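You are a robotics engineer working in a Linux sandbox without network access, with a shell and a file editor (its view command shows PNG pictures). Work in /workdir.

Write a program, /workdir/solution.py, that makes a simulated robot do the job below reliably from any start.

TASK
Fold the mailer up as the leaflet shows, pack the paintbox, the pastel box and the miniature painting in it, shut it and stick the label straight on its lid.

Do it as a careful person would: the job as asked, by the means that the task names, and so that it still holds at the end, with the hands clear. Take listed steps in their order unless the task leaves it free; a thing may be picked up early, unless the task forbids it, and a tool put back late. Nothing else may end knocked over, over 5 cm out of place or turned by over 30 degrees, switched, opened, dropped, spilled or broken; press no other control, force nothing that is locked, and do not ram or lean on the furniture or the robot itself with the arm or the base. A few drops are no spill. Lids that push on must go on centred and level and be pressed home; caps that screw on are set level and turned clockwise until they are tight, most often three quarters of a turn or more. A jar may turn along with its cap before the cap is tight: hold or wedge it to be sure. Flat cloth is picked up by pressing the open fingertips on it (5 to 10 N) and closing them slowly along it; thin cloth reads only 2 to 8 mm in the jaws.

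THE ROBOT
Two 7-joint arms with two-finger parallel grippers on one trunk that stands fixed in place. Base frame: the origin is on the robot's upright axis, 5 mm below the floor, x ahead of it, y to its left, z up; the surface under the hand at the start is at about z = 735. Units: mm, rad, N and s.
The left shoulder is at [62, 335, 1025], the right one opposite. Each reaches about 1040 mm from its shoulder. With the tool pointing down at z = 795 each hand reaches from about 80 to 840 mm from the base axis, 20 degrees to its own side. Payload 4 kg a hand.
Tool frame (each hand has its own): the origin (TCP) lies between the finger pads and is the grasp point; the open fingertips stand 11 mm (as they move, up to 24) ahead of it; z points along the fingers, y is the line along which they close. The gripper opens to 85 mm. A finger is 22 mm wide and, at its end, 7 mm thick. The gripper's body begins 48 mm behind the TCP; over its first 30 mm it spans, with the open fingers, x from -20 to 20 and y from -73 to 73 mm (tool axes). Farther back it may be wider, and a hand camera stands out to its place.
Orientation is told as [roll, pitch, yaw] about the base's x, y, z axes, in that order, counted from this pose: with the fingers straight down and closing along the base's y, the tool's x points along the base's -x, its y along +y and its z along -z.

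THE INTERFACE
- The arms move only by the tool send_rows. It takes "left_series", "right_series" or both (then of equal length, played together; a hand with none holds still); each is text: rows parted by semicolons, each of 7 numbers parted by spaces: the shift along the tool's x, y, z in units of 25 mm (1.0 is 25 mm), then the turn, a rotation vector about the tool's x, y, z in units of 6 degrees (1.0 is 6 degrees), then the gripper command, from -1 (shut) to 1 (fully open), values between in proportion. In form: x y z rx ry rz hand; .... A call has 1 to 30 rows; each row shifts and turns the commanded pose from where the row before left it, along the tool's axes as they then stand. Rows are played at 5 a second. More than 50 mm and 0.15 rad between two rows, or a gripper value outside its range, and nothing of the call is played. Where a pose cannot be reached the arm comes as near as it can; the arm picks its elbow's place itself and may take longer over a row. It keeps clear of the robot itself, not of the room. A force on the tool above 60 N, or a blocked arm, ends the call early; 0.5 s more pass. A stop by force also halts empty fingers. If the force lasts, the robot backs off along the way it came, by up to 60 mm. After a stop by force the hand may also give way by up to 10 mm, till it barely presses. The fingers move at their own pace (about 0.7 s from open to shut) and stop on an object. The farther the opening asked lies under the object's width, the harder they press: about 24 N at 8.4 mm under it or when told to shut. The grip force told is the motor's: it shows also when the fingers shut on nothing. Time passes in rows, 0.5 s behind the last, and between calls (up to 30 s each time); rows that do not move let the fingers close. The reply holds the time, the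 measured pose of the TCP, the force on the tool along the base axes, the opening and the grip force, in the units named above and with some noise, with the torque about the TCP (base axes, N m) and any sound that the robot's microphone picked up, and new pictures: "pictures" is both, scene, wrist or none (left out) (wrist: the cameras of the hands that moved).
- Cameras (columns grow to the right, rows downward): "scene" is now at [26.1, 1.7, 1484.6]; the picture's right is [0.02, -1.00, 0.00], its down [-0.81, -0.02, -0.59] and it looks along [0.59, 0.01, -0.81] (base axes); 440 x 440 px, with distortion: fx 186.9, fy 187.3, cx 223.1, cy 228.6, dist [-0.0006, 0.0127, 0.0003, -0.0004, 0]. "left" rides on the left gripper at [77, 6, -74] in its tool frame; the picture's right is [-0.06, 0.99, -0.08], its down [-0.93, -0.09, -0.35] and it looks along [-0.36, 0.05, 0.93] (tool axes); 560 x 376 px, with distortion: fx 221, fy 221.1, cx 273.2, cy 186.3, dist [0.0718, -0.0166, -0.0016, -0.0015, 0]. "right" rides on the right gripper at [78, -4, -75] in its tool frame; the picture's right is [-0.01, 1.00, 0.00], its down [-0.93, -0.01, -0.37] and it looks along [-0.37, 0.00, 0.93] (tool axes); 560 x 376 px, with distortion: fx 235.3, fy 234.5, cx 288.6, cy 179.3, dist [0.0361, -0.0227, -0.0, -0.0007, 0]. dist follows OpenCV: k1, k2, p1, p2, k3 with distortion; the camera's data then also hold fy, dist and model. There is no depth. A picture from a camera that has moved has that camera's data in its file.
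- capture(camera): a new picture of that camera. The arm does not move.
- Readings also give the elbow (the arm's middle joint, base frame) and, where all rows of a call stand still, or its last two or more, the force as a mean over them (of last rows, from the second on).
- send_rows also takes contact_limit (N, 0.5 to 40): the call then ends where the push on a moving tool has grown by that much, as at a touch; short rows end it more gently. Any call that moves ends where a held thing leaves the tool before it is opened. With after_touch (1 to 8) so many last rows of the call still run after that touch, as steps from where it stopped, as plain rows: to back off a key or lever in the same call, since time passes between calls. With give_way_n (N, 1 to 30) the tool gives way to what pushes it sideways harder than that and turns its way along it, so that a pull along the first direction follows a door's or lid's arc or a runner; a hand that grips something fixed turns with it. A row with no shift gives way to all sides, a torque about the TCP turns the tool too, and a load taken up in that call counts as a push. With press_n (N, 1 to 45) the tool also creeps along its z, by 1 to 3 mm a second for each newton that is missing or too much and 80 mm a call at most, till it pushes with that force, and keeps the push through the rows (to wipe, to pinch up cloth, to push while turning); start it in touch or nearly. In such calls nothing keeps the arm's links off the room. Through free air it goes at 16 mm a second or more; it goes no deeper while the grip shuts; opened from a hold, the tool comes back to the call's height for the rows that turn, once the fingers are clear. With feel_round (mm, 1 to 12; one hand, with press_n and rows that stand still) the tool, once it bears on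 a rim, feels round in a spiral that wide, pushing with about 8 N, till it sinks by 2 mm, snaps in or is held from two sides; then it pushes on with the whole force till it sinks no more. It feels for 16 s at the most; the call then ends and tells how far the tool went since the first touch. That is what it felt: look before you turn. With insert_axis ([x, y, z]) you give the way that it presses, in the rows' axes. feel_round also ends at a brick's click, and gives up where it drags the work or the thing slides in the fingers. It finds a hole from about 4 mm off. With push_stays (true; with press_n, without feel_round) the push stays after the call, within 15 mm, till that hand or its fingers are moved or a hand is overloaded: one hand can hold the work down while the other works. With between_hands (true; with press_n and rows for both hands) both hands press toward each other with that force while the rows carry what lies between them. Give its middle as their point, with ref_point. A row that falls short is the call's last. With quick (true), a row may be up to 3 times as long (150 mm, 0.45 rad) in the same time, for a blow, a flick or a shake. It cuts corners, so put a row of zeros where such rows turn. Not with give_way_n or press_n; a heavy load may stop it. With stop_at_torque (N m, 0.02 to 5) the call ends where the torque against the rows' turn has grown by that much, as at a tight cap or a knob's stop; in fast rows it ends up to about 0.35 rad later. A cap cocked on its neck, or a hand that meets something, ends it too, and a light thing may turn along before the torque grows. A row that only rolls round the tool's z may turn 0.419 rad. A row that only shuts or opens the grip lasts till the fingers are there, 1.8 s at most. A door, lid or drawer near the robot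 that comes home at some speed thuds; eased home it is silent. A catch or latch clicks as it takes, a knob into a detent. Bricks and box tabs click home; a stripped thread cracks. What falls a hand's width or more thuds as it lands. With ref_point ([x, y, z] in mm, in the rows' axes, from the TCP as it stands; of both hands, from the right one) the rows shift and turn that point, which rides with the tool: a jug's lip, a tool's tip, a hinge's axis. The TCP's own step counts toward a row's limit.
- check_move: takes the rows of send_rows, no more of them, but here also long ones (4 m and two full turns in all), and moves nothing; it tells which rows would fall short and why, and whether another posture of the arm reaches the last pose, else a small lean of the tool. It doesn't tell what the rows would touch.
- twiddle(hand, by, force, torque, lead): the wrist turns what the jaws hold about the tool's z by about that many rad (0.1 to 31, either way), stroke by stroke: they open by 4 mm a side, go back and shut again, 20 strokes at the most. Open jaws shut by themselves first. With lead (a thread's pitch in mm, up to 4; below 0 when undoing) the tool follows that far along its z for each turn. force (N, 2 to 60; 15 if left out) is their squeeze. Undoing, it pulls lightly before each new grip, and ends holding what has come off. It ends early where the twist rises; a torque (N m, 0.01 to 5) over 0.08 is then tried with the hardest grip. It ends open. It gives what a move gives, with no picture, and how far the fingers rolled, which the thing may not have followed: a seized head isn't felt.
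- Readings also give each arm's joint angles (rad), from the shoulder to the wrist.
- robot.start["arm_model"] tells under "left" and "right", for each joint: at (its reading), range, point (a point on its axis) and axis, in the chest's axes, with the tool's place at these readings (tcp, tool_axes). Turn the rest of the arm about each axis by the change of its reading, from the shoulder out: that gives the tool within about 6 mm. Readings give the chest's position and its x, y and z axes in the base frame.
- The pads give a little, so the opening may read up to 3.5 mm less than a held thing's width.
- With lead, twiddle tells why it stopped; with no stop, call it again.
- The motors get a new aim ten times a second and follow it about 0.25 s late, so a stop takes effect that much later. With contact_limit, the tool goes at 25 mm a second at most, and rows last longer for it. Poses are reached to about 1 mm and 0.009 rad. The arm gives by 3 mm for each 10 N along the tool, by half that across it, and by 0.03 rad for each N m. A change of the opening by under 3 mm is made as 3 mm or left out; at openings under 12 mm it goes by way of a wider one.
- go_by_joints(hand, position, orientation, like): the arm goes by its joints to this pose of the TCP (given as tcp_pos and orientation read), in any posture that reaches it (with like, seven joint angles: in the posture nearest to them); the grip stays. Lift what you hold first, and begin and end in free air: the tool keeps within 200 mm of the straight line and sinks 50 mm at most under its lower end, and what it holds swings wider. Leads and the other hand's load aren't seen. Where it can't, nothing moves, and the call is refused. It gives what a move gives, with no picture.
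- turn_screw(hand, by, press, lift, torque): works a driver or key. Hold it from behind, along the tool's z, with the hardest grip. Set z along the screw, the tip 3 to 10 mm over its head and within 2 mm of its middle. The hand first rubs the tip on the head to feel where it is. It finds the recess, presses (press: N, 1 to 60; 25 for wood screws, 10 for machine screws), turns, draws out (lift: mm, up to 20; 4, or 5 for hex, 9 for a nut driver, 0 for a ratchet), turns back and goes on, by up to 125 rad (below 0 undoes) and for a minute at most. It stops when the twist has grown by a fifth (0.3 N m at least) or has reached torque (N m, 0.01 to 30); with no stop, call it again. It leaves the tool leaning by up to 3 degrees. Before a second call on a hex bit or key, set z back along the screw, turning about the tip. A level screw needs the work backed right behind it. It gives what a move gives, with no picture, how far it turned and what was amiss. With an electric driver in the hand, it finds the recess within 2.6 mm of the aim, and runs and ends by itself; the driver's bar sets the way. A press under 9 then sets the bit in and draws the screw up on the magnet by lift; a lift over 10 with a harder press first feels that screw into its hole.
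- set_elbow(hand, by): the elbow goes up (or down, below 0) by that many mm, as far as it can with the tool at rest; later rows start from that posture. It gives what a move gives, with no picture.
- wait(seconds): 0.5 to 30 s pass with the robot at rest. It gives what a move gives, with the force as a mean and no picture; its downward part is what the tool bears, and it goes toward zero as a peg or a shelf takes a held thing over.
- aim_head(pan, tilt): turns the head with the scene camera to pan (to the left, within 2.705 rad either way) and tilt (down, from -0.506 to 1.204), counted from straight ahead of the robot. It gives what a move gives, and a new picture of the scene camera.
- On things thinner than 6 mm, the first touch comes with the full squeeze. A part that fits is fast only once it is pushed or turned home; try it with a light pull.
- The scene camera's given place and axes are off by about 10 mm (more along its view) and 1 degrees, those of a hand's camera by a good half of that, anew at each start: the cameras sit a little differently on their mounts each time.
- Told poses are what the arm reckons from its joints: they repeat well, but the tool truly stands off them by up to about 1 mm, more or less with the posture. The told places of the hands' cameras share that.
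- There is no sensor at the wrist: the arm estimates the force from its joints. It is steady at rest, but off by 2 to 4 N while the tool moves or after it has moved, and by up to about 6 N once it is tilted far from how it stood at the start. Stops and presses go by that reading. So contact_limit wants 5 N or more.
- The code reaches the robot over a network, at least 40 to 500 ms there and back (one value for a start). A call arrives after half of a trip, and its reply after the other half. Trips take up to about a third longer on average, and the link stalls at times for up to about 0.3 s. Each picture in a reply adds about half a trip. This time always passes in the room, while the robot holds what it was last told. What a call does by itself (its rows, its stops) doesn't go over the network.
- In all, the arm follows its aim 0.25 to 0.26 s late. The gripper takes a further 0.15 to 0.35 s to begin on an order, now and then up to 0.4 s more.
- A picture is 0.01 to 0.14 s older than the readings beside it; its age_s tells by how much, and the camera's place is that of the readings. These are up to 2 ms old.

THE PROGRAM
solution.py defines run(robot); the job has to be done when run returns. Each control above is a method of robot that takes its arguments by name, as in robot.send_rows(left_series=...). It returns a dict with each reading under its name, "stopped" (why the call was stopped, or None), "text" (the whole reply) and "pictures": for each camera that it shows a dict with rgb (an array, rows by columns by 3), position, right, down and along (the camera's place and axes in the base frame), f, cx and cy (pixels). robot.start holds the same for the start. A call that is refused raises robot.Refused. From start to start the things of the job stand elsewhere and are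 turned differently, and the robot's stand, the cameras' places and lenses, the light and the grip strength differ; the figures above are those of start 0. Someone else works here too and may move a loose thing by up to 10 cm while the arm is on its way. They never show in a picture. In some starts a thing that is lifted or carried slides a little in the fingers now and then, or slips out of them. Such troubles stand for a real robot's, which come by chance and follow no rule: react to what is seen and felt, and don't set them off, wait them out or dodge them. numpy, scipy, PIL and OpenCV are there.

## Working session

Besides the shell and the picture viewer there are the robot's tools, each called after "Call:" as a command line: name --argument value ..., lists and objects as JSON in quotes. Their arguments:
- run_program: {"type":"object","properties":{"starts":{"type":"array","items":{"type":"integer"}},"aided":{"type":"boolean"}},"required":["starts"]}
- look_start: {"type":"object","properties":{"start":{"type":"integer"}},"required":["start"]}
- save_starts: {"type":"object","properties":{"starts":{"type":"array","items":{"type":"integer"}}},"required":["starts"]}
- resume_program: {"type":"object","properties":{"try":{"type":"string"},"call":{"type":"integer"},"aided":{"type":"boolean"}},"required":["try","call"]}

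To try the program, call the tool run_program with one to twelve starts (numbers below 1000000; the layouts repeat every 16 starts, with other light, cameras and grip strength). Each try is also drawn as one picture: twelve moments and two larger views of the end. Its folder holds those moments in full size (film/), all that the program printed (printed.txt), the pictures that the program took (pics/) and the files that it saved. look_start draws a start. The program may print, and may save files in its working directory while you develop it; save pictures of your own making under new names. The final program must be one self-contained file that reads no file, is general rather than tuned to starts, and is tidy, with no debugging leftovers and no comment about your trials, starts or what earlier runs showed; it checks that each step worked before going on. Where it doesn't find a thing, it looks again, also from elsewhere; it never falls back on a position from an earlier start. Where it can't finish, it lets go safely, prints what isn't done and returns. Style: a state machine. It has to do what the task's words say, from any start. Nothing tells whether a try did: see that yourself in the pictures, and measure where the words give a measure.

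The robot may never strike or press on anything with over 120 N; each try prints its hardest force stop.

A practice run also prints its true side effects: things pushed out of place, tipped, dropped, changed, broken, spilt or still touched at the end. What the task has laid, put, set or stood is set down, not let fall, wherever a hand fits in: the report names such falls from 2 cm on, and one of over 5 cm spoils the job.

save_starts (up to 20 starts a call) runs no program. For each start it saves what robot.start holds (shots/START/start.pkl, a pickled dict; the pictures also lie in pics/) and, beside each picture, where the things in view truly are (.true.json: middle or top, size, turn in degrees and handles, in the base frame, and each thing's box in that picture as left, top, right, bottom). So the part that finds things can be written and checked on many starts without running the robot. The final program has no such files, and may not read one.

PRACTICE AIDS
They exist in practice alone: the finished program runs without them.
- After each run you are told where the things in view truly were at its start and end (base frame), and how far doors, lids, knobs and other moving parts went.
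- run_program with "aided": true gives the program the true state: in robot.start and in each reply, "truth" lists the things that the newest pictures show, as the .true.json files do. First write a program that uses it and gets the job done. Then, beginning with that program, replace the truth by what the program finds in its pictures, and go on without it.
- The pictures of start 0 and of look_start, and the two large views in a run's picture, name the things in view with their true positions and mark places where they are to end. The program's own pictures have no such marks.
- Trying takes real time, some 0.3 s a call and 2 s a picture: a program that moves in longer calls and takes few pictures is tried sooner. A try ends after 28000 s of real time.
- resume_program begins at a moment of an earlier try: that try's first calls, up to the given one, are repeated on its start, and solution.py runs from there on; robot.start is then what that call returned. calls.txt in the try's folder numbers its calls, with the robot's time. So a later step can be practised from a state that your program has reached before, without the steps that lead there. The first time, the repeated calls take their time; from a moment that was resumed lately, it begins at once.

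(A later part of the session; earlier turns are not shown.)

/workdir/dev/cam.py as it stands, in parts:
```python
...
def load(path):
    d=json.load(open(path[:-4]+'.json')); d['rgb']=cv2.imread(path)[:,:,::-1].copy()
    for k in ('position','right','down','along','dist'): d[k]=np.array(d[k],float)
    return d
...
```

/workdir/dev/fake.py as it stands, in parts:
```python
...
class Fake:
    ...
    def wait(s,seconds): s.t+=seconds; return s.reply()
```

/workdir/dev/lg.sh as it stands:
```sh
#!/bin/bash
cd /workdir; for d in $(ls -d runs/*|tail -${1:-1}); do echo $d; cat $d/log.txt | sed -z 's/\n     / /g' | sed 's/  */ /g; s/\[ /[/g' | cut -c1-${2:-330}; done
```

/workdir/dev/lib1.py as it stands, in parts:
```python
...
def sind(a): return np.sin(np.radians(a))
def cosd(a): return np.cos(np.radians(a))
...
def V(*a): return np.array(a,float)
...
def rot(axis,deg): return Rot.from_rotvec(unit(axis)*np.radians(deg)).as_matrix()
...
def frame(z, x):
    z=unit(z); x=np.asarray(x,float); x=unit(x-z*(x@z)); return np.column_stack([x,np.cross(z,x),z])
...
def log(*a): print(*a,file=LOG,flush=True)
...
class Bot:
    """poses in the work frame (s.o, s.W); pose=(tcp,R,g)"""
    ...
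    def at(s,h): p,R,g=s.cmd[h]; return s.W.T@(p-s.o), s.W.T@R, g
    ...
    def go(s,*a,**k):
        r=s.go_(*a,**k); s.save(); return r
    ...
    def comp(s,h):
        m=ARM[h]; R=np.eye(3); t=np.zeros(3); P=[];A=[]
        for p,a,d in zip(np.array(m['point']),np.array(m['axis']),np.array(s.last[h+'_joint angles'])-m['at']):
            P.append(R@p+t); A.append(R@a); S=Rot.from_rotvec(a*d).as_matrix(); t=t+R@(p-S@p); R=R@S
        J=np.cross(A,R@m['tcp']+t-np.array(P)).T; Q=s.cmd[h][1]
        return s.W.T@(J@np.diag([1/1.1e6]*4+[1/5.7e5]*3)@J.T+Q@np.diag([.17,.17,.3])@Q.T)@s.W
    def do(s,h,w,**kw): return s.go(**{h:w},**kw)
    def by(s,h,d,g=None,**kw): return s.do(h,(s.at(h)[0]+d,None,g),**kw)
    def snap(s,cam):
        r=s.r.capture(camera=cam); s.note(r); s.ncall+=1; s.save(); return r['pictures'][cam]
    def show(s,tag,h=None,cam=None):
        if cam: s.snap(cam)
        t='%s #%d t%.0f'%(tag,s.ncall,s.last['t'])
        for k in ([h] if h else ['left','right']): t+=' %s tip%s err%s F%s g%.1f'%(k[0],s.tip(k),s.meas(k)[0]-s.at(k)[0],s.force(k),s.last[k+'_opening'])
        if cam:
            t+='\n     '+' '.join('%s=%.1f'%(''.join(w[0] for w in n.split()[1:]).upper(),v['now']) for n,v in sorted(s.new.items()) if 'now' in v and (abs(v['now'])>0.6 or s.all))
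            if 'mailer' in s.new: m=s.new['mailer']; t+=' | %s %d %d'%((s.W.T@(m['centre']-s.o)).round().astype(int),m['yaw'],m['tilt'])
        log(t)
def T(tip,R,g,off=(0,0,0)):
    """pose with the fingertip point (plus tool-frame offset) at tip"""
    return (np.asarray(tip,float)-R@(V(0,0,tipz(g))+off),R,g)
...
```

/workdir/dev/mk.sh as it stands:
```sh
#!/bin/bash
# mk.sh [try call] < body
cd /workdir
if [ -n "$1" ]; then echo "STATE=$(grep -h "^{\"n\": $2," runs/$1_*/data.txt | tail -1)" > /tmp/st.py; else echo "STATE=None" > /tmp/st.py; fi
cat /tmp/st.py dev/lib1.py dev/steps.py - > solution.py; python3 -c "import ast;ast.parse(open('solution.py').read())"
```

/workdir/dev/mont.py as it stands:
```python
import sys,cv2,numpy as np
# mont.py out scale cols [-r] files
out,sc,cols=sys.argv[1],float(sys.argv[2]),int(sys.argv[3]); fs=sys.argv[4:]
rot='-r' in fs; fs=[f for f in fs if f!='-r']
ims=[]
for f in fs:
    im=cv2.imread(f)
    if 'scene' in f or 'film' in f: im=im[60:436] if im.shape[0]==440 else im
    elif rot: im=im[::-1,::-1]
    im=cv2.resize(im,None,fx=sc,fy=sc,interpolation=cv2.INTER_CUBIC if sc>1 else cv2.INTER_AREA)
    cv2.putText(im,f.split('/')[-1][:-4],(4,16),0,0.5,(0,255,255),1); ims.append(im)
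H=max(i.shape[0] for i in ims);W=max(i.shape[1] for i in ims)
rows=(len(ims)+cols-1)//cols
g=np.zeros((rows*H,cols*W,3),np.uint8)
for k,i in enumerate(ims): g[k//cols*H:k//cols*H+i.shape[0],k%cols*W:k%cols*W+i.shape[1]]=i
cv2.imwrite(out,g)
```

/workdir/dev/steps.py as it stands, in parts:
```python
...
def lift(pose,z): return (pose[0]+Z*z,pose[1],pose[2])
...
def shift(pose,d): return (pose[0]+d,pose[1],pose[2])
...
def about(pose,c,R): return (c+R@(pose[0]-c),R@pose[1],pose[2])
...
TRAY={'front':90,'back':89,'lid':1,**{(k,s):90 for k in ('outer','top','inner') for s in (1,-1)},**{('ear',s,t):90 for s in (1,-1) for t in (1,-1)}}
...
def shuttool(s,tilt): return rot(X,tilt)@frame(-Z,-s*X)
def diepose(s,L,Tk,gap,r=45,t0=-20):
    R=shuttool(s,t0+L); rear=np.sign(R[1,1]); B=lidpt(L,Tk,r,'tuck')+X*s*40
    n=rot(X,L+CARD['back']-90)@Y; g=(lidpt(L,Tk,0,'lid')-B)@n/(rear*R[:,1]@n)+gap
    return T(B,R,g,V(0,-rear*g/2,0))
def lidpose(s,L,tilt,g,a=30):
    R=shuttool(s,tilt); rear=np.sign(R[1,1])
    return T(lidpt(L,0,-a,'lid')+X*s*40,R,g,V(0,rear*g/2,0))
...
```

View /workdir/pics/b.png

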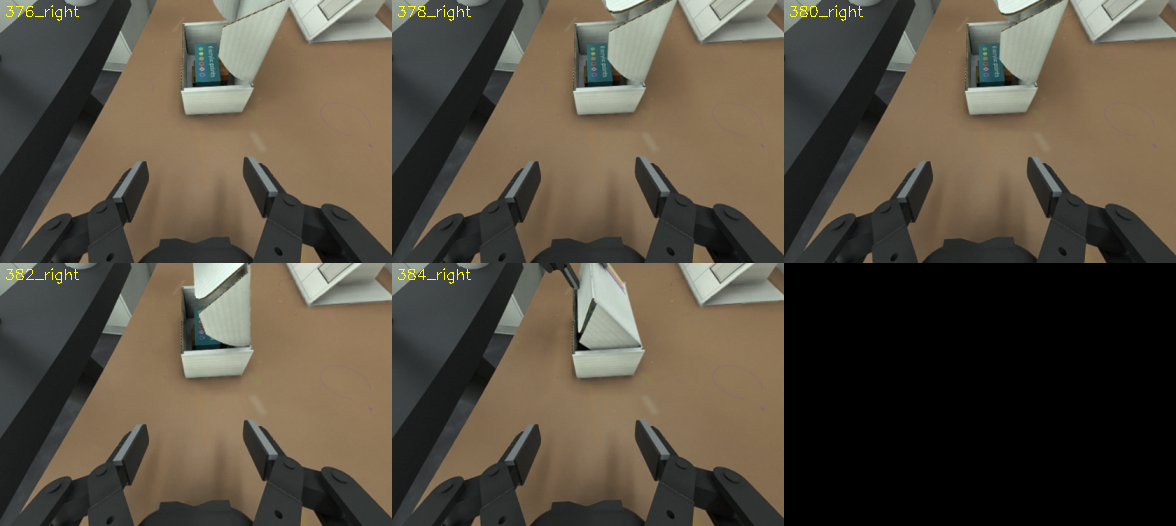

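```bash
cd /workdir; tail -1 runs/044*/data.txt | python3 -c "import json,sys; d=json.load(sys.stdin); print(d['last'])"; python3 - <<'E'
s=open('/workdir/dev/steps.py').read()
s=s.replace("def diepose(s,L,Tk,gap,r=45,t0=-20):\n","def diepose(s,L,Tk,gap,r=45):\n    t0=np.interp(L,[0,20],[-20,-35])\n")
open('/workdir/dev/steps.py','w').write(s)
E
dev/mk.sh 044 313 <<'E'
def run(robot):
    b=Bot(robot); CARD.update(TRAY); CARD.update({('wing',1):93,('wing',-1):93,'lid':None,'back':91,'tuck':52})
    s=-1; h='left'; o='right'
    for a0,a1 in ((0,25),(25,50),(50,63)): b.do(h,[diepose(s,a,110,0) for a in np.linspace(a0,a1,7)],settle=1); b.show('lid%d'%a1,h,o)
    b.do(h,[lidpose(s,63,25,62,45),lidpose(s,63,15,80,45),lidpose(s,65,5,80,45)],step=6,settle=1); b.show('open',h,o)
    b.do(h,[lidpose(s,a,5,80,45) for a in (70,76,82,86,89)],step=5,settle=1); b.show('down',h,o)
    b.by(h,b.comp(h)@V(0,0,-15),step=2,settle=2); b.show('press',h,o); wait(b,10)
    b.by(h,Z*60,step=5,settle=2); b.show('up',h,o); wait(b,20); b.show('end',None,'scene')
E
python3 dev/dry.py
```

```text
{'t': 633.4, 'left_tcp_pos': [447.0, 18.5, 845.6], 'left_orientation': [-0.662, 0.004, 1.646], 'left_force': [-0.9, -1.1, 1.7], 'left_wrist_torque': [0.05, -0.05, -0.05], 'left_opening': 48.3, 'left_gripper_force': 2.5, 'left_joint angles': [1.66, 0.791, 0.946, 2.096, 2.848, -0.155, -2.367], 'left_elbow': [41.0, 28.0, 1316.9], 'right_tcp_pos': [468.3, -257.6, 852.5], 'right_orientation': [-0.003, 0.874, -1.505], 'right_force': [1.1, -0.6, -0.9], 'right_wrist_torque': [0.32, 0.25, 0.2], 'right_opening': 85.1, 'right_gripper_force': 0.0, 'right_joint angles': [-1.047, 1.7, -1.765, 1.801, 0.962, 1.243, 0.948], 'right_elbow': [258.0, -699.1, 976.9]}
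 t 47.59999999999998
left min [ 0.75  0.76  0.81  0.88  2.31 -1.79 -1.8 ] max [ 1.57  1.03  1.04  2.    2.44 -0.41 -1.67]
right min [-1.05  1.7  -1.76  1.8   0.96  1.24  0.95] max [-1.05  1.7  -1.76  1.8   0.96  1.24  0.95]
hand-hand (169, 322) body-table (95, 324)
near ('l', 'front') (2.1, 318, [-11.0, 33.0, 20.0]) calls [318, 320]
```

Call:
resume_program --try "044_start15" --call 313 --aided true

```text
start 15: the program ran to its end; ended at 676 s after 17 calls; force stops 0; side effects: none; picture: runs/045_start15/film.png
truly, at the start (base frame, mm): mailer middle [397.0, -26.0, 728.0], turned -89.0 degrees; paintbox middle [585.0, 221.0, 734.0], turned -107.0 degrees; mailer inside top [401.0, -26.0, 729.0], turned -89.0 degrees; pastel box middle [474.0, 366.0, 734.0], turned -70.0 degrees; miniature painting middle [643.0, 422.0, 735.0], turned 37.0 degrees; label middle [447.0, -392.0, 801.0], turned -101.0 degrees; mailer left inner wall middle [394.0, 183.0, 728.0], turned to 0.0 degrees (shut 90.0, open 0.0); leaflet middle [837.0, 313.0, 859.0], turned -89.0 degrees; mailer left lid wing middle [579.0, 90.0, 728.0], turned to 0.0 degrees (shut 90.0, open 0.0); mailer left back ear middle [486.0, 96.0, 728.0], turned to 0.0 degrees (shut 90.0, open 0.0); mailer left wall top middle [394.0, 146.0, 728.0], turned to 0.0 degrees (shut 90.0, open 0.0); mailer back wall middle [490.0, -25.0, 728.0], turned to -0.0 degrees (shut 90.0, open 0.0); mailer right back ear middle [490.0, -145.0, 728.0], turned to 0.0 degrees (shut 90.0, open 0.0); mailer right outer wall middle [399.0, -160.0, 728.0], turned to -0.0 degrees (shut 90.0, open 0.0); mailer left outer wall middle [395.0, 107.0, 728.0], turned to -0.0 degrees (shut 90.0, open 0.0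); mailer lid middle [581.0, -23.0, 728.0], turned to -0.0 degrees (shut 90.0, open 0.0)
truly, at the end (base frame, mm): mailer middle [491.0, -16.0, 728.0], turned -85.0 degrees; paintbox middle [480.0, -17.0, 770.0], turned -86.0 degrees; pastel box middle [489.0, -18.0, 754.0], turned -176.0 degrees; miniature painting middle [488.0, -18.0, 738.0], turned 4.0 degrees; label middle [447.0, -392.0, 801.0], turned -101.0 degrees; mailer lid middle [491.0, -16.0, 795.0], turned to 91.3 degrees (shut 90.0, open 0.0); mailer left wall top middle [483.0, 79.0, 798.0], turned to 91.9 degrees (shut 90.0, open 0.0); mailer front wall middle [433.0, -21.0, 762.0], turned to 89.3 degrees (shut 90.0, open 0.0); mailer tuck flap middle [436.0, -21.0, 761.0], turned to 88.3 degrees (shut 90.0, open 0.0); mailer left front ear middle [451.0, 76.0, 762.0], turned to 89.5 degrees (shut 90.0, open 0.0); mailer left lid wing middle [485.0, 70.0, 769.0], turned to 92.2 degrees (shut 90.0, open 0.0); mailer left inner wall middle [483.0, 75.0, 763.0], turned to 87.5 degrees (shut 90.0, open 0.0); mailer left outer wall middle [483.0, 82.0, 763.0], turned to 89.6 degrees (shut 90.0, open 0.0); mailer back wall middle [547.0, -12.0, 763.0], turned to 91.1 degrees (shut 90.0, open 0.0); mailer right wall top middle [499.0, -111.0, 798.0], turned to 92.7 degrees (shut 90.0, open 0.0); mailer right lid wing middle [499.0, -102.0, 769.0], turned to 92.8 degrees (shut 90.0, open 0.0)
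truly, parts that move: mailer left inner wall turns from 90 (shut) to 0 (open) degrees: 0 at the start, 0 to 87.5 on the way, 87.5 at the end; mailer left lid wing turns from 90 (shut) to 0 (open) degrees: 0 at the start, 0 to 92.2 on the way, 92.2 at the end; mailer left back ear turns from 90 (shut) to 0 (open) degrees: 0 at the start, 0 to 0 on the way, 0 at the end; mailer left wall top turns from 90 (shut) to 0 (open) degrees: 0 at the start, 0 to 91.9 on the way, 91.9 at the end; mailer back wall turns from 90 (shut) to 0 (open) degrees: -0 at the start, -0 to 91.1 on the way, 91.1 at the end; mailer right back ear turns from 90 (shut) to 0 (open) degrees: 0 at the start, 0 to 89.5 on the way, 89.5 at the end; mailer right outer wall turns from 90 (shut) to 0 (open) degrees: -0 at the start, -0 to 89.6 on the way, 89.6 at the end; mailer left outer wall turns from 90 (shut) to 0 (open) degrees: -0 at the start, -0 to 89.6 on the way, 89.6 at the end
```

```bash
cd /workdir; dev/lg.sh; python3 dev/mont.py pics/b.png 0.7 3 $(ls runs/045*/pics/*right.png)
```

```text
runs/045_start15
lid25 #315 t626 l tip[-39. 1.4 136.4] err[0.9 -0.7 0.8] F[0.4 1.6 0.5] g54.3 BW=91.1 FW=89.4 LFE=89.5 LIW=87.5 LLW=92.2 LOW=89.6 LWT=91.9 L=23.0 RLW=92.8 RWT=92.7 TF=109.7 | [0 -2 2] -86 0
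lid50 #317 t629 l tip[-38.6 -21.3 106.8] err[1.4 -1.4 0.1] F[0.1 -1.6 2.9] g54.7 BW=91.1 FW=89.4 LFE=89.5 LIW=87.5 LLW=92.2 LOW=89.6 LWT=91.9 L=48.2 RLW=92.8 RWT=92.7 TF=111.1 | [0 -3 2] -86 0
lid63 #319 t632 l tip[-38.7 -27. 88. ] err[1.3 -1.2 -0.7] F[0.5 -2.3 3.2] g54.7 BW=91.1 FW=89.4 LFE=89.5 LIW=87.5 LLW=92.2 LOW=89.6 LWT=91.9 L=62.8 RLW=92.8 RWT=92.7 TF=107.9 | [0 0 2] -86 0
open #321 t634 l tip[-37.9 -43.8 98.6] err[2.1 -0.3 1.6] F[-0.9 -0.5 2.9] g81.3 BW=91.1 FW=88.8 LFE=89.5 LIW=87.5 LLW=92.2 LOW=89.6 LWT=91.9 L=61.1 RLW=92.8 RWT=92.7 TF=105.8 | [0 -1 2] -85 0
down #323 t637 l tip[-38.1 -51. 70.6] err[1.9 -1.2 0.5] F[0.8 -0.3 2.6] g80.9 BW=91.1 FW=89.3 LFE=89.5 LIW=87.5 LLW=92.2 LOW=89.6 LWT=91.9 L=87.3 RFE=89.5 RLW=92.8 TF=92.3 | [0 -1 2] -85 0
press #325 t640 l tip[-38.8 -51.8 65.6] err[2.8 0.1 2.7] F[1.7 0.4 6. ] g82.5 BW=91.1 FW=89.3 LFE=89.5 LIW=87.5 LLW=92.2 LOW=89.6 LWT=91.9 L=91.3 RFE=89.5 RLW=92.8 TF=88.3 | [0 -1 2] -85 0
up #328 t654 l tip[-39.7 -53.5 121.8] err[1.9 -1.4 -0.3] F[-1.3 -0.7 -1.8] g80.6 BW=91.1 FW=89.3 LFE=89.5 LIW=87.5 LLW=92.2 LOW=89.6 LWT=91.9 L=91.3 RLW=92.8 RWT=92.7 TF=88.3 | [-1 -1 2] -85 0
end #330 t675 l tip[-39.7 -53.5 121.7] err[1.9 -1.4 -0.4] F[-1.2 -0.8 -1.9] g80.6 r tip[230. -40.5 119.6] err[-0.1 -0.5 -0.4] F[0.3 0.9 -1. ] g85.1 BW=91.1 FW=89.3 LFE=89.5 LIW=87.5 LLW=92.2 LOW=89.6 LWT=91.9 L=91.3 RLW=92.8 RWT=92.7 TF=88.3 | [-1 -1 2] -85 0
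```

View /workdir/pics/b.png

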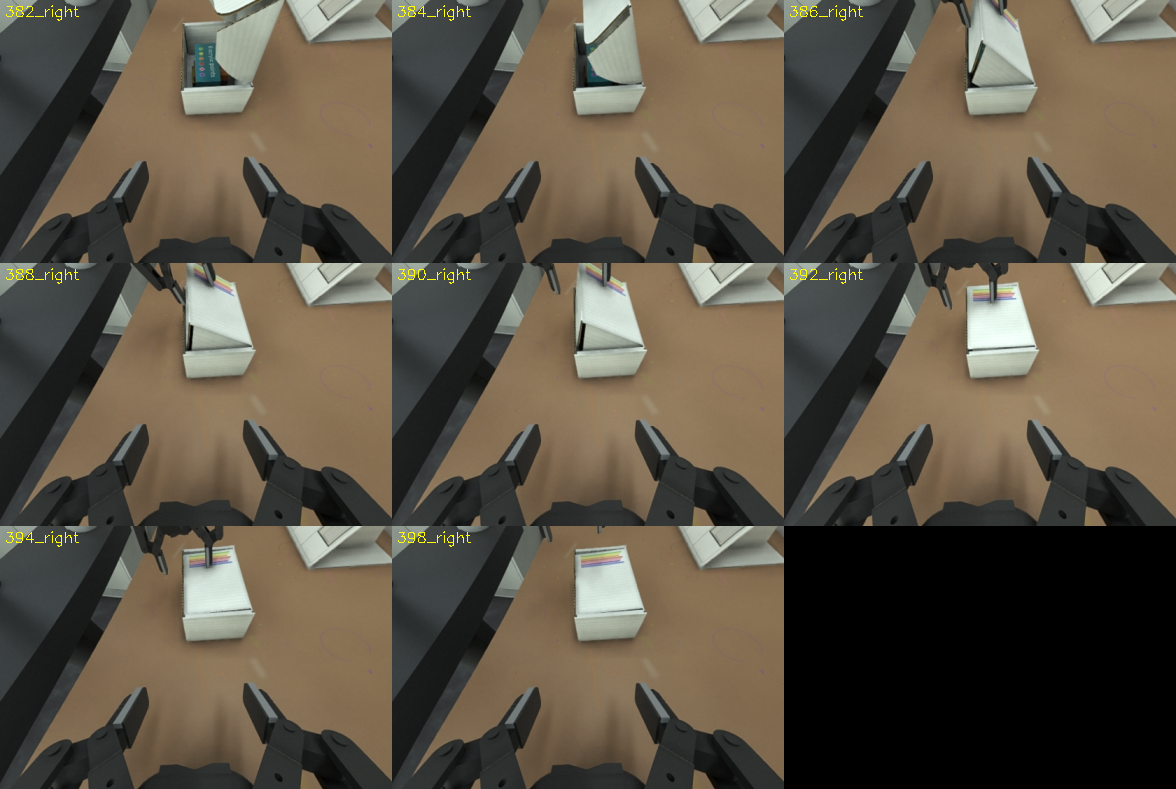

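```bash
cd /workdir
grep -l "label feeder" shots/*/pics/*.true.json | head -3; python3 - <<'E'
import json,glob
for n in range(16):
    seen={}
    for f in glob.glob(f'/workdir/shots/{n}/pics/*.true.json'):
        for t in json.load(open(f))['things']: seen[t['name']]=t
    print(n,[(k,v.get('centre',v.get('top')),v.get('size'),v.get('yaw')) for k,v in seen.items() if 'label' in k or 'goal' in k])
E
dev/mk.sh 045 330 <<'E'
def run(robot):
    b=Bot(robot); b.snap('scene'); t=b.th['label']; log(t)
    b.do('left',T(V(-250,-50,200),frame(-Z,X),85))
    b.o=np.array(t['centre']); b.W=rot(Z,t['yaw'])
    b.do('right',[lift(b.at('right'),80),T(V(0,-30,70),frame(-Z,Y),85)],settle=2); b.show('top','right','right'); log(b.new)
    b.do('right',T(V(0,-90,40),rot(Z,0)@rot(X,35)@frame(-Z,Y),85),settle=2); b.show('front','right','right')
    b.do('right',[T(V(60,-60,90),frame(-Z,V(-1,1,0)),85),T(V(120,-30,10),rot(Y,50)@frame(-Z,-X),85),T(V(120,-30,-25),rot(Y,75)@frame(-Z,-X),85)],settle=2); b.show('side','right','right')
E
python3 dev/dry.py
```

```text
shots/0/pics/000_left.true.json
shots/0/pics/000_right.true.json
shots/0/pics/000_scene.true.json
0 [('label', [511.0, -239.0, 810.0], [100.0, 95.0, 0.0], -100.0), ('label feeder', [546.0, -245.0, 773.0], [120.0, 118.0, 75.0], -100.0)]
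1 [('label', [379.0, -497.0, 798.0], [100.0, 95.0, 0.0], -107.0), ('label feeder', [413.0, -507.0, 761.0], [120.0, 118.0, 75.0], -107.0)]
2 [('label', [476.0, -143.0, 806.0], [100.0, 95.0, 0.0], -75.0), ('label feeder', [511.0, -134.0, 769.0], [120.0, 118.0, 75.0], -75.0)]
3 [('label', [653.0, -235.0, 797.0], [100.0, 95.0, 0.0], -75.0)]
4 [('label', [600.0, -216.0, 795.0], [100.0, 95.0, 0.0], -78.0)]
5 [('label', [305.0, -342.0, 812.0], [100.0, 95.0, 0.0], -97.0)]
6 [('label', [312.0, -288.0, 796.0], [100.0, 95.0, 0.0], -116.0), ('label feeder', [344.0, -303.0, 758.0], [120.0, 118.0, 75.0], -116.0)]
7 [('label', [409.0, -492.0, 803.0], [100.0, 95.0, 0.0], -88.0)]
8 [('label', [569.0, -365.0, 803.0], [100.0, 95.0, 0.0], -92.0), ('label feeder', [605.0, -366.0, 765.0], [120.0, 118.0, 75.0], -92.0)]
9 [('label', [471.0, -498.0, 806.0], [100.0, 95.0, 0.0], -88.0)]
10 [('label', [702.0, -356.0, 799.0], [100.0, 95.0, 0.0], -75.0)]
11 [('label', [259.0, -492.0, 815.0], [100.0, 95.0, 0.0], -109.0)]
12 [('label', [497.0, -370.0, 798.0], [100.0, 95.0, 0.0], -59.0), ('label feeder', [527.0, -351.0, 761.0], [120.0, 118.0, 75.0], -59.0)]
13 [('label', [646.0, -337.0, 803.0], [100.0, 95.0, 0.0], -49.0), ('label feeder', [673.0, -314.0, 765.0], [120.0, 118.0, 75.0], -49.0)]
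14 [('label', [488.0, -299.0, 804.0], [100.0, 95.0, 0.0], -98.0), ('label feeder', [523.0, -304.0, 767.0], [120.0, 118.0, 75.0], -98.0)]
15 [('label', [447.0, -392.0, 801.0], [100.0, 95.0, 0.0], -101.0)]
   # 335 ['right hand out of reach row 3 20 0.07 [-1.1  0.7 -1.5  2.5  1.6  0.8 -1.7]']
 t 7.200000000000004
left min [ 1.08  0.45  1.    1.8   2.48 -1.07 -1.67] max [ 1.29  0.68  1.12  1.92  2.68 -0.97 -1.4 ]
right min [-1.22  0.41 -1.88  1.76  0.82  0.43 -1.73] max [-0.98  1.7  -1.11  2.53  1.58  1.3   0.95]
hand-hand (226, 332) body-table (135, 332)
```

Call:
resume_program --try "045_start15" --call 330 --aided true

```text
start 15: the program ran to its end; ended at 685 s after 5 calls; force stops 0; side effects: none; picture: runs/046_start15/film.png
truly, at the start (base frame, mm): mailer middle [397.0, -26.0, 728.0], turned -89.0 degrees; paintbox middle [585.0, 221.0, 734.0], turned -107.0 degrees; mailer inside top [401.0, -26.0, 729.0], turned -89.0 degrees; pastel box middle [474.0, 366.0, 734.0], turned -70.0 degrees; miniature painting middle [643.0, 422.0, 735.0], turned 37.0 degrees; label middle [447.0, -392.0, 801.0], turned -101.0 degrees; mailer left inner wall middle [394.0, 183.0, 728.0], turned to 0.0 degrees (shut 90.0, open 0.0); leaflet middle [837.0, 313.0, 859.0], turned -89.0 degrees; mailer left lid wing middle [579.0, 90.0, 728.0], turned to 0.0 degrees (shut 90.0, open 0.0); mailer left back ear middle [486.0, 96.0, 728.0], turned to 0.0 degrees (shut 90.0, open 0.0); mailer left wall top middle [394.0, 146.0, 728.0], turned to 0.0 degrees (shut 90.0, open 0.0); mailer back wall middle [490.0, -25.0, 728.0], turned to -0.0 degrees (shut 90.0, open 0.0); mailer right back ear middle [490.0, -145.0, 728.0], turned to 0.0 degrees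 (shut 90.0, open 0.0); mailer right outer wall middle [399.0, -160.0, 728.0], turned to -0.0 degrees (shut 90.0, open 0.0); mailer left outer wall middle [395.0, 107.0, 728.0], turned to -0.0 degrees (shut 90.0, open 0.0); mailer lid middle [581.0, -23.0, 728.0], turned to -0.0 degrees (shut 90.0, open 0.0)
truly, at the end (base frame, mm): mailer middle [491.0, -16.0, 728.0], turned -85.0 degrees; label middle [447.0, -392.0, 801.0], turned -101.0 degrees; label feeder middle [482.0, -399.0, 764.0], turned -101.0 degrees; mailer left wall top middle [483.0, 79.0, 798.0], turned to 91.9 degrees (shut 90.0, open 0.0); mailer lid middle [491.0, -16.0, 795.0], turned to 91.3 degrees (shut 90.0, open 0.0); mailer right wall top middle [499.0, -111.0, 798.0], turned to 92.7 degrees (shut 90.0, open 0.0); mailer front wall middle [433.0, -21.0, 762.0], turned to 89.3 degrees (shut 90.0, open 0.0); mailer tuck flap middle [436.0, -21.0, 761.0], turned to 88.3 degrees (shut 90.0, open 0.0); mailer right outer wall middle [499.0, -115.0, 763.0], turned to 89.6 degrees (shut 90.0, open 0.0); mailer right inner wall middle [498.0, -107.0, 763.0], turned to 86.7 degrees (shut 90.0, open 0.0); mailer back wall middle [547.0, -12.0, 763.0], turned to 91.1 degrees (shut 90.0, open 0.0); leaflet middle [837.0, 313.0, 859.0], turned -89.0 degrees
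truly, parts that move: mailer left inner wall turns from 90 (shut) to 0 (open) degrees: 0 at the start, 0 to 87.5 on the way, 87.5 at the end; mailer left lid wing turns from 90 (shut) to 0 (open) degrees: 0 at the start, 0 to 92.2 on the way, 92.2 at the end; mailer left back ear turns from 90 (shut) to 0 (open) degrees: 0 at the start, 0 to 0 on the way, 0 at the end; mailer left wall top turns from 90 (shut) to 0 (open) degrees: 0 at the start, 0 to 91.9 on the way, 91.9 at the end; mailer back wall turns from 90 (shut) to 0 (open) degrees: -0 at the start, -0 to 91.1 on the way, 91.1 at the end; mailer right back ear turns from 90 (shut) to 0 (open) degrees: 0 at the start, 0 to 0 on the way, 0 at the end; mailer right outer wall turns from 90 (shut) to 0 (open) degrees: -0 at the start, -0 to 89.6 on the way, 89.6 at the end; mailer left outer wall turns from 90 (shut) to 0 (open) degrees: -0 at the start, -0 to -0 on the way, -0 at the end
```

```bash
cd /workdir; dev/lg.sh 1 1500; python3 dev/mont.py pics/b.png 1.3 2 $(ls runs/046*/pics/*right.png)
```

```text
runs/046_start15
{'name': 'label', 'centre': [447.0, -392.0, 801.0], 'size': [100.0, 95.0, 0.0], 'yaw': -101.0, 'tilt': 0, 'foot_top_z': [800.0, 802.0]}
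top #334 t683 r tip[-0. -30.2 69.6] err[-0. -0.3 -0.5] F[-1.3 0.2 -1.1] g85.1 BW=91.1 FW=89.3 L=91.3 RIW=86.7 ROW=89.6 RWT=92.7 TF=88.3 | [-377 -29 -73] -85 0
{'mailer': {'name': 'mailer', 'centre': [491.0, -16.0, 728.0], 'size': [196.0, 115.0, 3.0], 'yaw': -85.0, 'tilt': 0, 'foot_top_z': [726.0, 729.0]}, 'label': {'name': 'label', 'centre': [447.0, -392.0, 801.0], 'size': [100.0, 95.0, 0.0], 'yaw': -101.0, 'tilt': 0, 'foot_top_z': [800.0, 802.0]}, 'label feeder': {'name': 'label feeder', 'centre': [482.0, -399.0, 764.0], 'size': [120.0, 118.0, 75.0], 'yaw': -101.0, 'tilt': 0, 'foot_top_z': [726.0, 801.0]}, 'mailer lid': {'name': 'mailer lid', 'centre': [491.0, -16.0, 795.0], 'moves': 'turns', 'axis': [0.08, -1.0, 0.0], 'pivot': [547.0, -12.0, 798.0], 'now': 91.3, 'shut_open': [90.0, 0.0]}, 'mailer right wall top': {'name': 'mailer right wall top', 'centre': [499.0, -111.0, 798.0], 'moves': 'turns', 'axis': [-1.0, -0.08, 0.0], 'pivot': [499.0, -115.0, 798.0], 'now': 92.7, 'shut_open': [90.0, 0.0]}, 'mailer front wall': {'name': 'mailer front wall', 'centre': [433.0, -21.0, 762.0], 'moves': 'turns', 'axis': [-0.08, 1.0, 0.0], 'pivot': [434.0, -21.0, 728.0], 'now': 89.3, 'shut_open': [90.0, 0.0]}, 'mailer tuck flap': {'name': 'mailer tuck flap', 'centre': [436.0, -21.0, 761.0], 'handles': [[436.0, -21.0, 738.0]], 'moves': 'turns', 'axis': [0.08, -1.0, 0.0], 'pivot': [436.0, -21.0, 793.0], 'now': 88.3, 'shut_open': [90.0, 0.0]}, 'mailer right outer wall': {'name': 'mailer right outer wall', 'centre': [499.0, -115.0, 763.0], 'moves': 'turns', 'axis': [-1.0, -0.08, 0.0], 'pivot': [499.0, -114.0, 728.0], 'now': 89.6, 'shut_open': [90.0, 
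 # 335 ['right hand out of reach, approached as far as the arm can: row 4 (row 4: joint 4 at its end (1 is at the shoulder); short by 12.0 mm and 0.105 rad)']
```

View /workdir/pics/b.png

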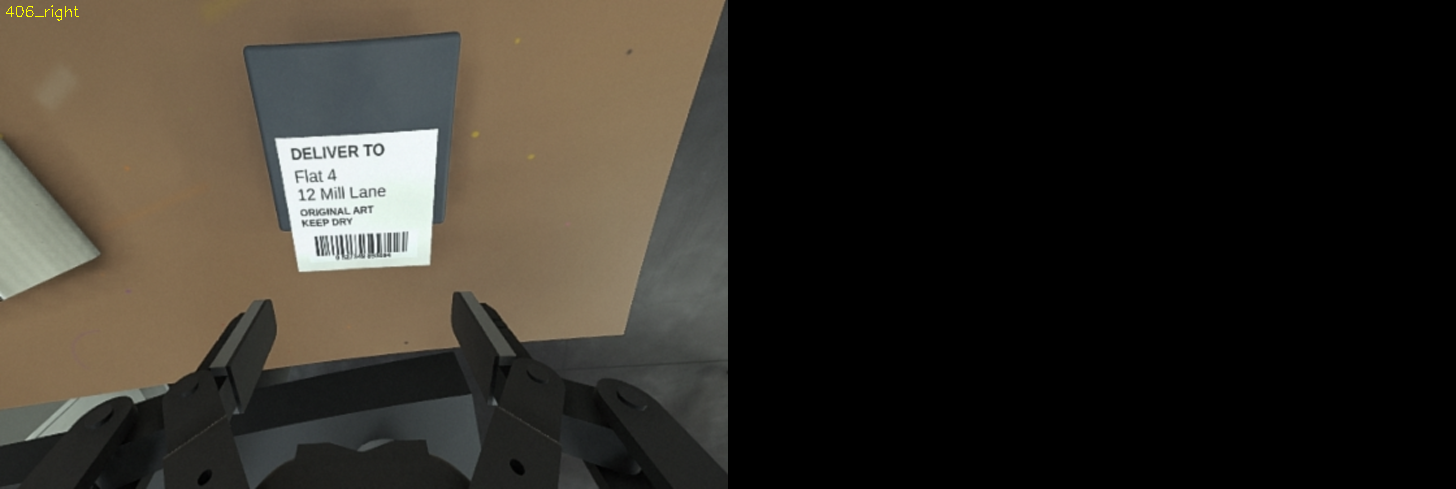

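```bash
cd /workdir; cat >> dev/steps.py <<'E'
def labeltool(psi,pitch,cam=1):
    """approach from the left for psi>0"""
    d=V(sind(psi),cosd(psi),0)
    return rot(X,-pitch)@frame(d,cam*np.cross(d,Z))
E
dev/mk.sh 046 334 <<'E'
def run(robot):
    b=Bot(robot)
    R=labeltool(45,10); p=T(V(-8,-40,0),R,0); op=(p[0],R,20)
    b.go(right=[T(V(90,-20,90),frame(-Z,V(-1,1,0)),85),T(V(150,-30,20),rot(Y,50)@frame(-Z,-X),85),T(V(150,-30,-5),rot(Y,75)@frame(-Z,-X),85)])
    b.do('left',[T(V(-300,-50,120),rot(Y,-40)@frame(-Z,-Y),20),shift(op,-R[:,2]*60+Z*60),shift(op,-R[:,2]*40),op],settle=1); b.show('in','left','right'); b.snap('left')
    b.do('left',(None,None,0),settle=3); b.show('grip','left','right'); log(b.new.get('label'))
    for d in (V(0,0,10),V(0,0,20),V(0,0,30),V(0,0,30)):
        b.by('left',d,step=4,settle=2); b.show('up','left','right'); log(b.new.get('label'))
    b.snap('left')
E
python3 dev/dry.py
```

```text
 t 21.799999999999976
left min [ 0.66  0.35 -0.04  1.65 -0.24 -1.38 -1.4 ] max [ 1.2   1.27  1.13  2.11  2.67 -0.78  1.54]
right min [-1.62  0.76 -1.72  1.25  0.68  1.1  -0.74] max [-1.03  1.96 -1.32  1.99  0.98  1.75  1.61]
hand-hand (149, 341) body-table (-56, 336)
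```

Call:
resume_program --try "046_start15" --call 334 --aided true

```text
start 15: the program ran to its end; ended at 710 s after 15 calls; force stops 0; side effects: none; picture: runs/047_start15/film.png
truly, at the start (base frame, mm): mailer middle [397.0, -26.0, 728.0], turned -89.0 degrees; paintbox middle [585.0, 221.0, 734.0], turned -107.0 degrees; mailer inside top [401.0, -26.0, 729.0], turned -89.0 degrees; pastel box middle [474.0, 366.0, 734.0], turned -70.0 degrees; miniature painting middle [643.0, 422.0, 735.0], turned 37.0 degrees; label middle [447.0, -392.0, 801.0], turned -101.0 degrees; mailer left inner wall middle [394.0, 183.0, 728.0], turned to 0.0 degrees (shut 90.0, open 0.0); leaflet middle [837.0, 313.0, 859.0], turned -89.0 degrees; mailer left lid wing middle [579.0, 90.0, 728.0], turned to 0.0 degrees (shut 90.0, open 0.0); mailer left back ear middle [486.0, 96.0, 728.0], turned to 0.0 degrees (shut 90.0, open 0.0); mailer left wall top middle [394.0, 146.0, 728.0], turned to 0.0 degrees (shut 90.0, open 0.0); mailer back wall middle [490.0, -25.0, 728.0], turned to -0.0 degrees (shut 90.0, open 0.0); mailer right back ear middle [490.0, -145.0, 728.0], turned to 0.0 degrees (shut 90.0, open 0.0); mailer right outer wall middle [399.0, -160.0, 728.0], turned to -0.0 degrees (shut 90.0, open 0.0); mailer left outer wall middle [395.0, 107.0, 728.0], turned to -0.0 degrees (shut 90.0, open 0.0); mailer lid middle [581.0, -23.0, 728.0], turned to -0.0 degrees (shut 90.0, open 0.0)
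truly, at the end (base frame, mm): label middle [417.0, -380.0, 801.0], turned -101.0 degrees; label feeder middle [452.0, -386.0, 764.0], turned -101.0 degrees; mailer right wall top middle [499.0, -111.0, 798.0], turned to 92.7 degrees (shut 90.0, open 0.0); mailer right outer wall middle [499.0, -115.0, 763.0], turned to 89.6 degrees (shut 90.0, open 0.0); mailer front wall middle [433.0, -21.0, 762.0], turned to 89.3 degrees (shut 90.0, open 0.0); mailer lid middle [491.0, -16.0, 795.0], turned to 91.3 degrees (shut 90.0, open 0.0)
truly, parts that move: mailer left inner wall turns from 90 (shut) to 0 (open) degrees: 0 at the start, 0 to 87.5 on the way, 87.5 at the end; mailer left lid wing turns from 90 (shut) to 0 (open) degrees: 0 at the start, 0 to 92.2 on the way, 92.2 at the end; mailer left back ear turns from 90 (shut) to 0 (open) degrees: 0 at the start, 0 to 0 on the way, 0 at the end; mailer left wall top turns from 90 (shut) to 0 (open) degrees: 0 at the start, 0 to 91.9 on the way, 91.9 at the end; mailer back wall turns from 90 (shut) to 0 (open) degrees: -0 at the start, -0 to 91.1 on the way, 91.1 at the end; mailer right back ear turns from 90 (shut) to 0 (open) degrees: 0 at the start, 0 to 0 on the way, 0 at the end; mailer right outer wall turns from 90 (shut) to 0 (open) degrees: -0 at the start, -0 to 89.6 on the way, 89.6 at the end; mailer left outer wall turns from 90 (shut) to 0 (open) degrees: -0 at the start, -0 to 89.6 on the way, 89.6 at the end
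```

```bash
cd /workdir; dev/lg.sh 1 200; python3 dev/mont.py pics/b.png 0.9 3 $(ls runs/047*/pics/*.png)
```

```text
runs/047_start15
in #337 t696 l tip[-6.4 -39.6 -0.7] err[1.5 0.3 -0.6] F[1.6 -0.6 -1.2] g20.5 BW=91.1 FW=89.3 LFE=89.5 LIW=87.5 LLW=92.2 LWT=91.9 L=91.3 RIW=86.7 ROW=89.6 RWT=92.7 TF=88.3
grip #340 t698 l tip[-6.4 -39.2 4.1] err[1.6 0.7 3.9] F[1.1 -1.2 1. ] g0.4 FW=89.3 LIW=87.5 LWT=91.9 L=91.3 RIW=86.7 ROW=89.6 RWT=92.7
{'name': 'label', 'centre': [447.0, -392.0, 804.0], 'size': [100.0, 95.0, 0.0], 'yaw': -101.0, 'tilt': 0, 'foot_top_z': [800.0, 807.0]}
up #342 t700 l tip[-6.6 -39. 4.7] err[1.4 1. -5.1] F[5.2 2.4 -5.6] g0.4 FW=89.3 LIW=87.5 LWT=91.9 L=91.3 RIW=86.7 ROW=89.6 RWT=92.7
{'name': 'label', 'centre': [447.0, -392.0, 804.0], 'size': [100.0, 95.0, 0.0], 'yaw': -101.0, 'tilt': 0, 'foot_top_z': [800.0, 808.0]}
up #344 t703 l tip[-9.6 -38.5 13.1] err[-1.5 1.3 -16.1] F[3. 4.9 -16.7] g4.9 FW=89.3 LIW=87.5 LWT=91.9 L=91.3 RIW=86.7 ROW=89.6 RWT=92.7
{'name': 'label', 'centre': [445.0, -390.0, 810.0], 'size': [100.0, 95.0, 0.0], 'yaw': -102.0, 'tilt': 0, 'foot_top_z': [801.0, 818.0]}
up #346 t706 l tip[-13.1 -42.3 29.6] err[-5.1 -2.4 -29.1] F[2.3 4.8 -15.6] g6.1 FW=89.3 LIW=87.5 LWT=91.9 L=91.3 RIW=86.7 ROW=89.6 RWT=92.7
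{'name': 'label', 'centre': [443.0, -386.0, 822.0], 'size': [100.0, 95.0, 0.0], 'yaw': -102.0, 'tilt': 9, 'foot_top_z': [807.0, 836.0]}
 # 347 ['stopped in row 10 (left hand): the arm was blocked; the commanded pose is now the measured one']
up #348 t710 l tip[-13.8 -47.3 45.3] err[0. 0. 0.] F[3.2 3.1 -17.4] g1.9 FW=89.3 L=91.3 RIW=86.7 ROW=89.6 RWT=92.7
{'name': 'label', 'centre': [427.0, -383.0, 827.0], 'size': [100.0, 95.0, 0.0], 'yaw': -101.0, 'tilt': 7, 'foot_top_z': [807.0, 847.0]}
```

View /workdir/pics/b.png

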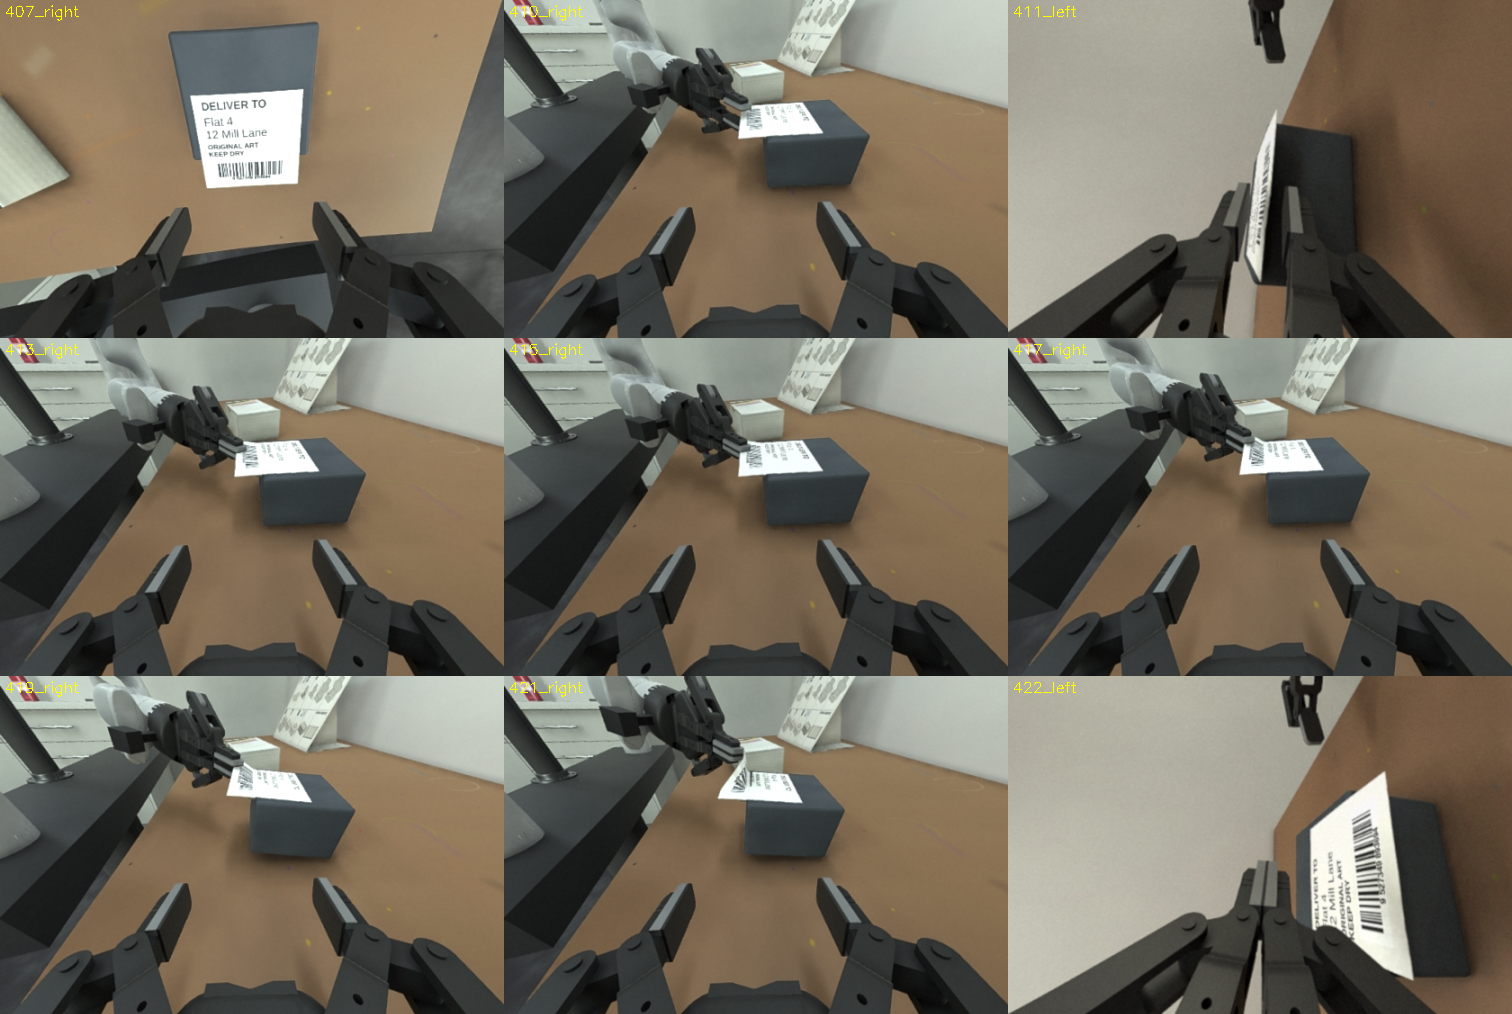

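```bash
cd /workdir; python3 - <<'E'
import cv2,numpy as np
ims=[cv2.resize(cv2.imread(f'runs/047_start15/pics/{n}_right.png')[40:220,190:430],None,fx=3,fy=3,interpolation=cv2.INTER_CUBIC) for n in (413,417,419,421)]
cv2.imwrite('pics/b.png',np.vstack([np.hstack(ims[:2]),np.hstack(ims[2:])]))
E
cat runs/047_start15/printed.txt | tail -20; grep -n "" runs/047_start15/calls.txt | tail -16 | cut -c1-200
```

```text
334:334 683.4 s capture
335:335 688.0 s send_rows
336:336 695.7 s send_rows
337:337 695.9 s capture
338:338 696.3 s capture
339:339 698.3 s send_rows
340:340 698.6 s capture
341:341 700.4 s send_rows
342:342 700.7 s capture
343:343 702.9 s send_rows
344:344 703.2 s capture
345:345 706.0 s send_rows
346:346 706.3 s capture
347:347 709.6 s send_rows
348:348 709.9 s capture
349:349 710.2 s capture
```

View /workdir/pics/b.png

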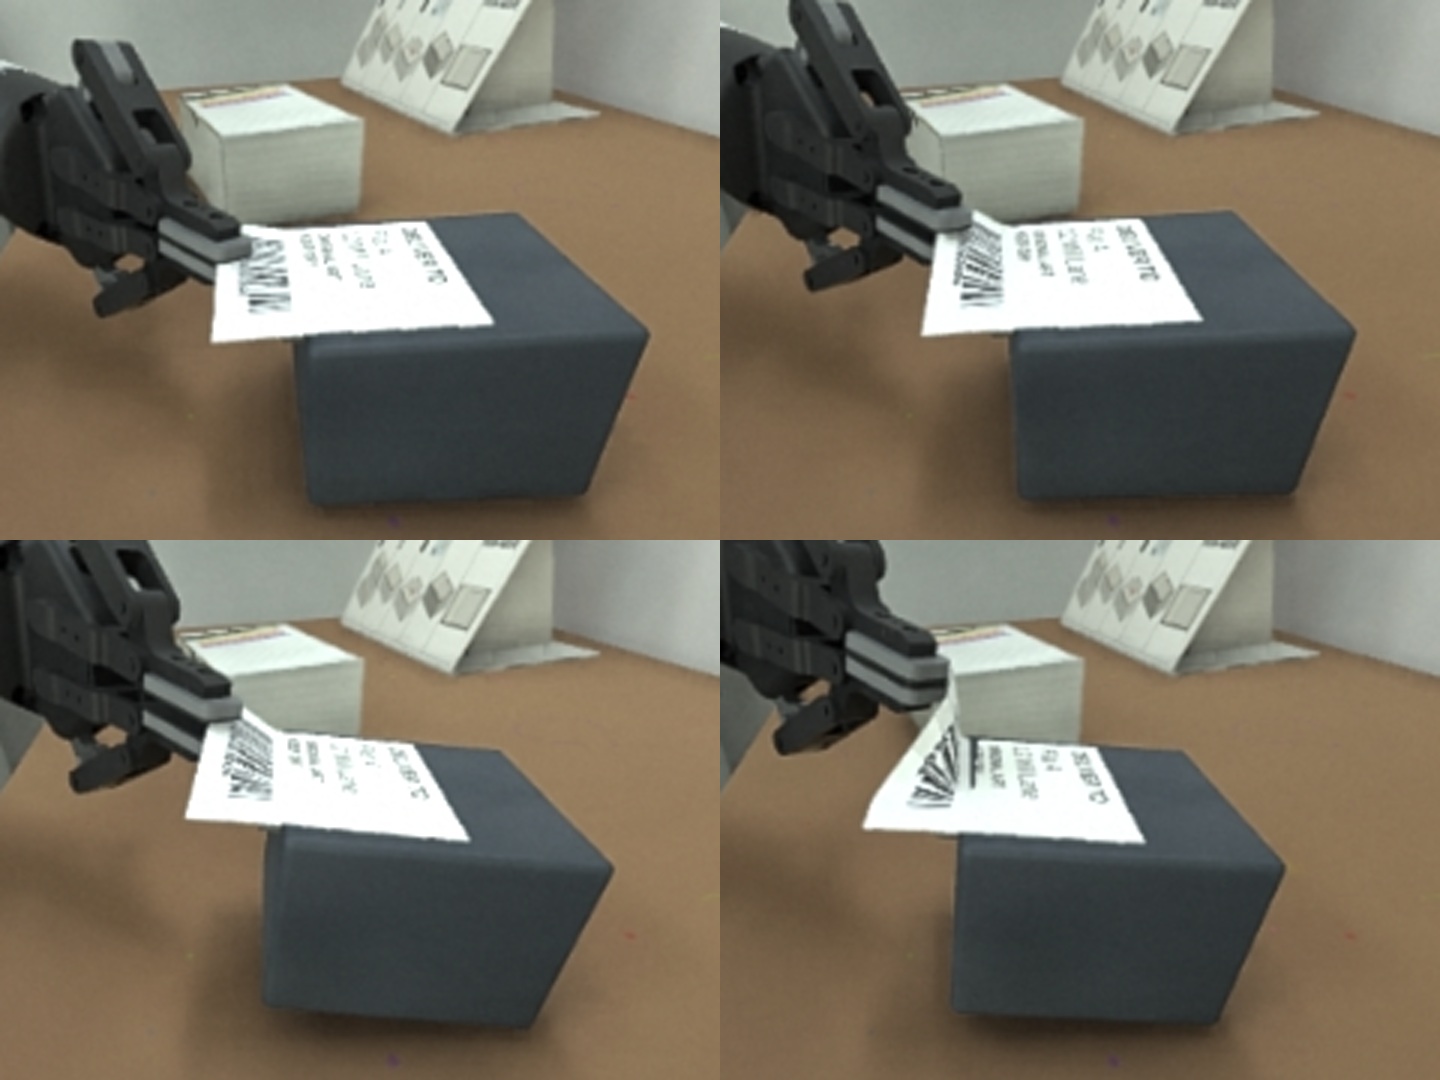

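```bash
cd /workdir; dev/mk.sh 047 340 <<'E'
def run(robot):
    b=Bot(robot); p0=b.at('left'); h='left'
    def sh(t):
        b.snap('right'); l=b.new.get('label'); f=b.new.get('label feeder'); b.show(t,h); log('      ',l['centre'],l['foot_top_z'],f['centre'])
    for d in (3,6,10):
        b.do(h,shift(p0,V(0,-d,4)),step=2,settle=3); sh('pull%d'%d)
    p1=shift(p0,V(0,-4,5))
    for a in (15,30,45,60,75):
        b.do(h,about(p1,V(0,-16,0),rot(X,-a)),rstep=0.07,settle=3); sh('a%d'%a)
    for i in range(4):
        b.by(h,V(0,6,8),step=2,settle=3); sh('up')
E
python3 dev/dry.py 2>&1 | tail -5
```

```text
    try: ns['run'](f)
         ~~~~~~~~~^^^
  File "<string>", line 356, in run
  File "<string>", line 354, in sh
TypeError: 'NoneType' object is not subscriptable
```

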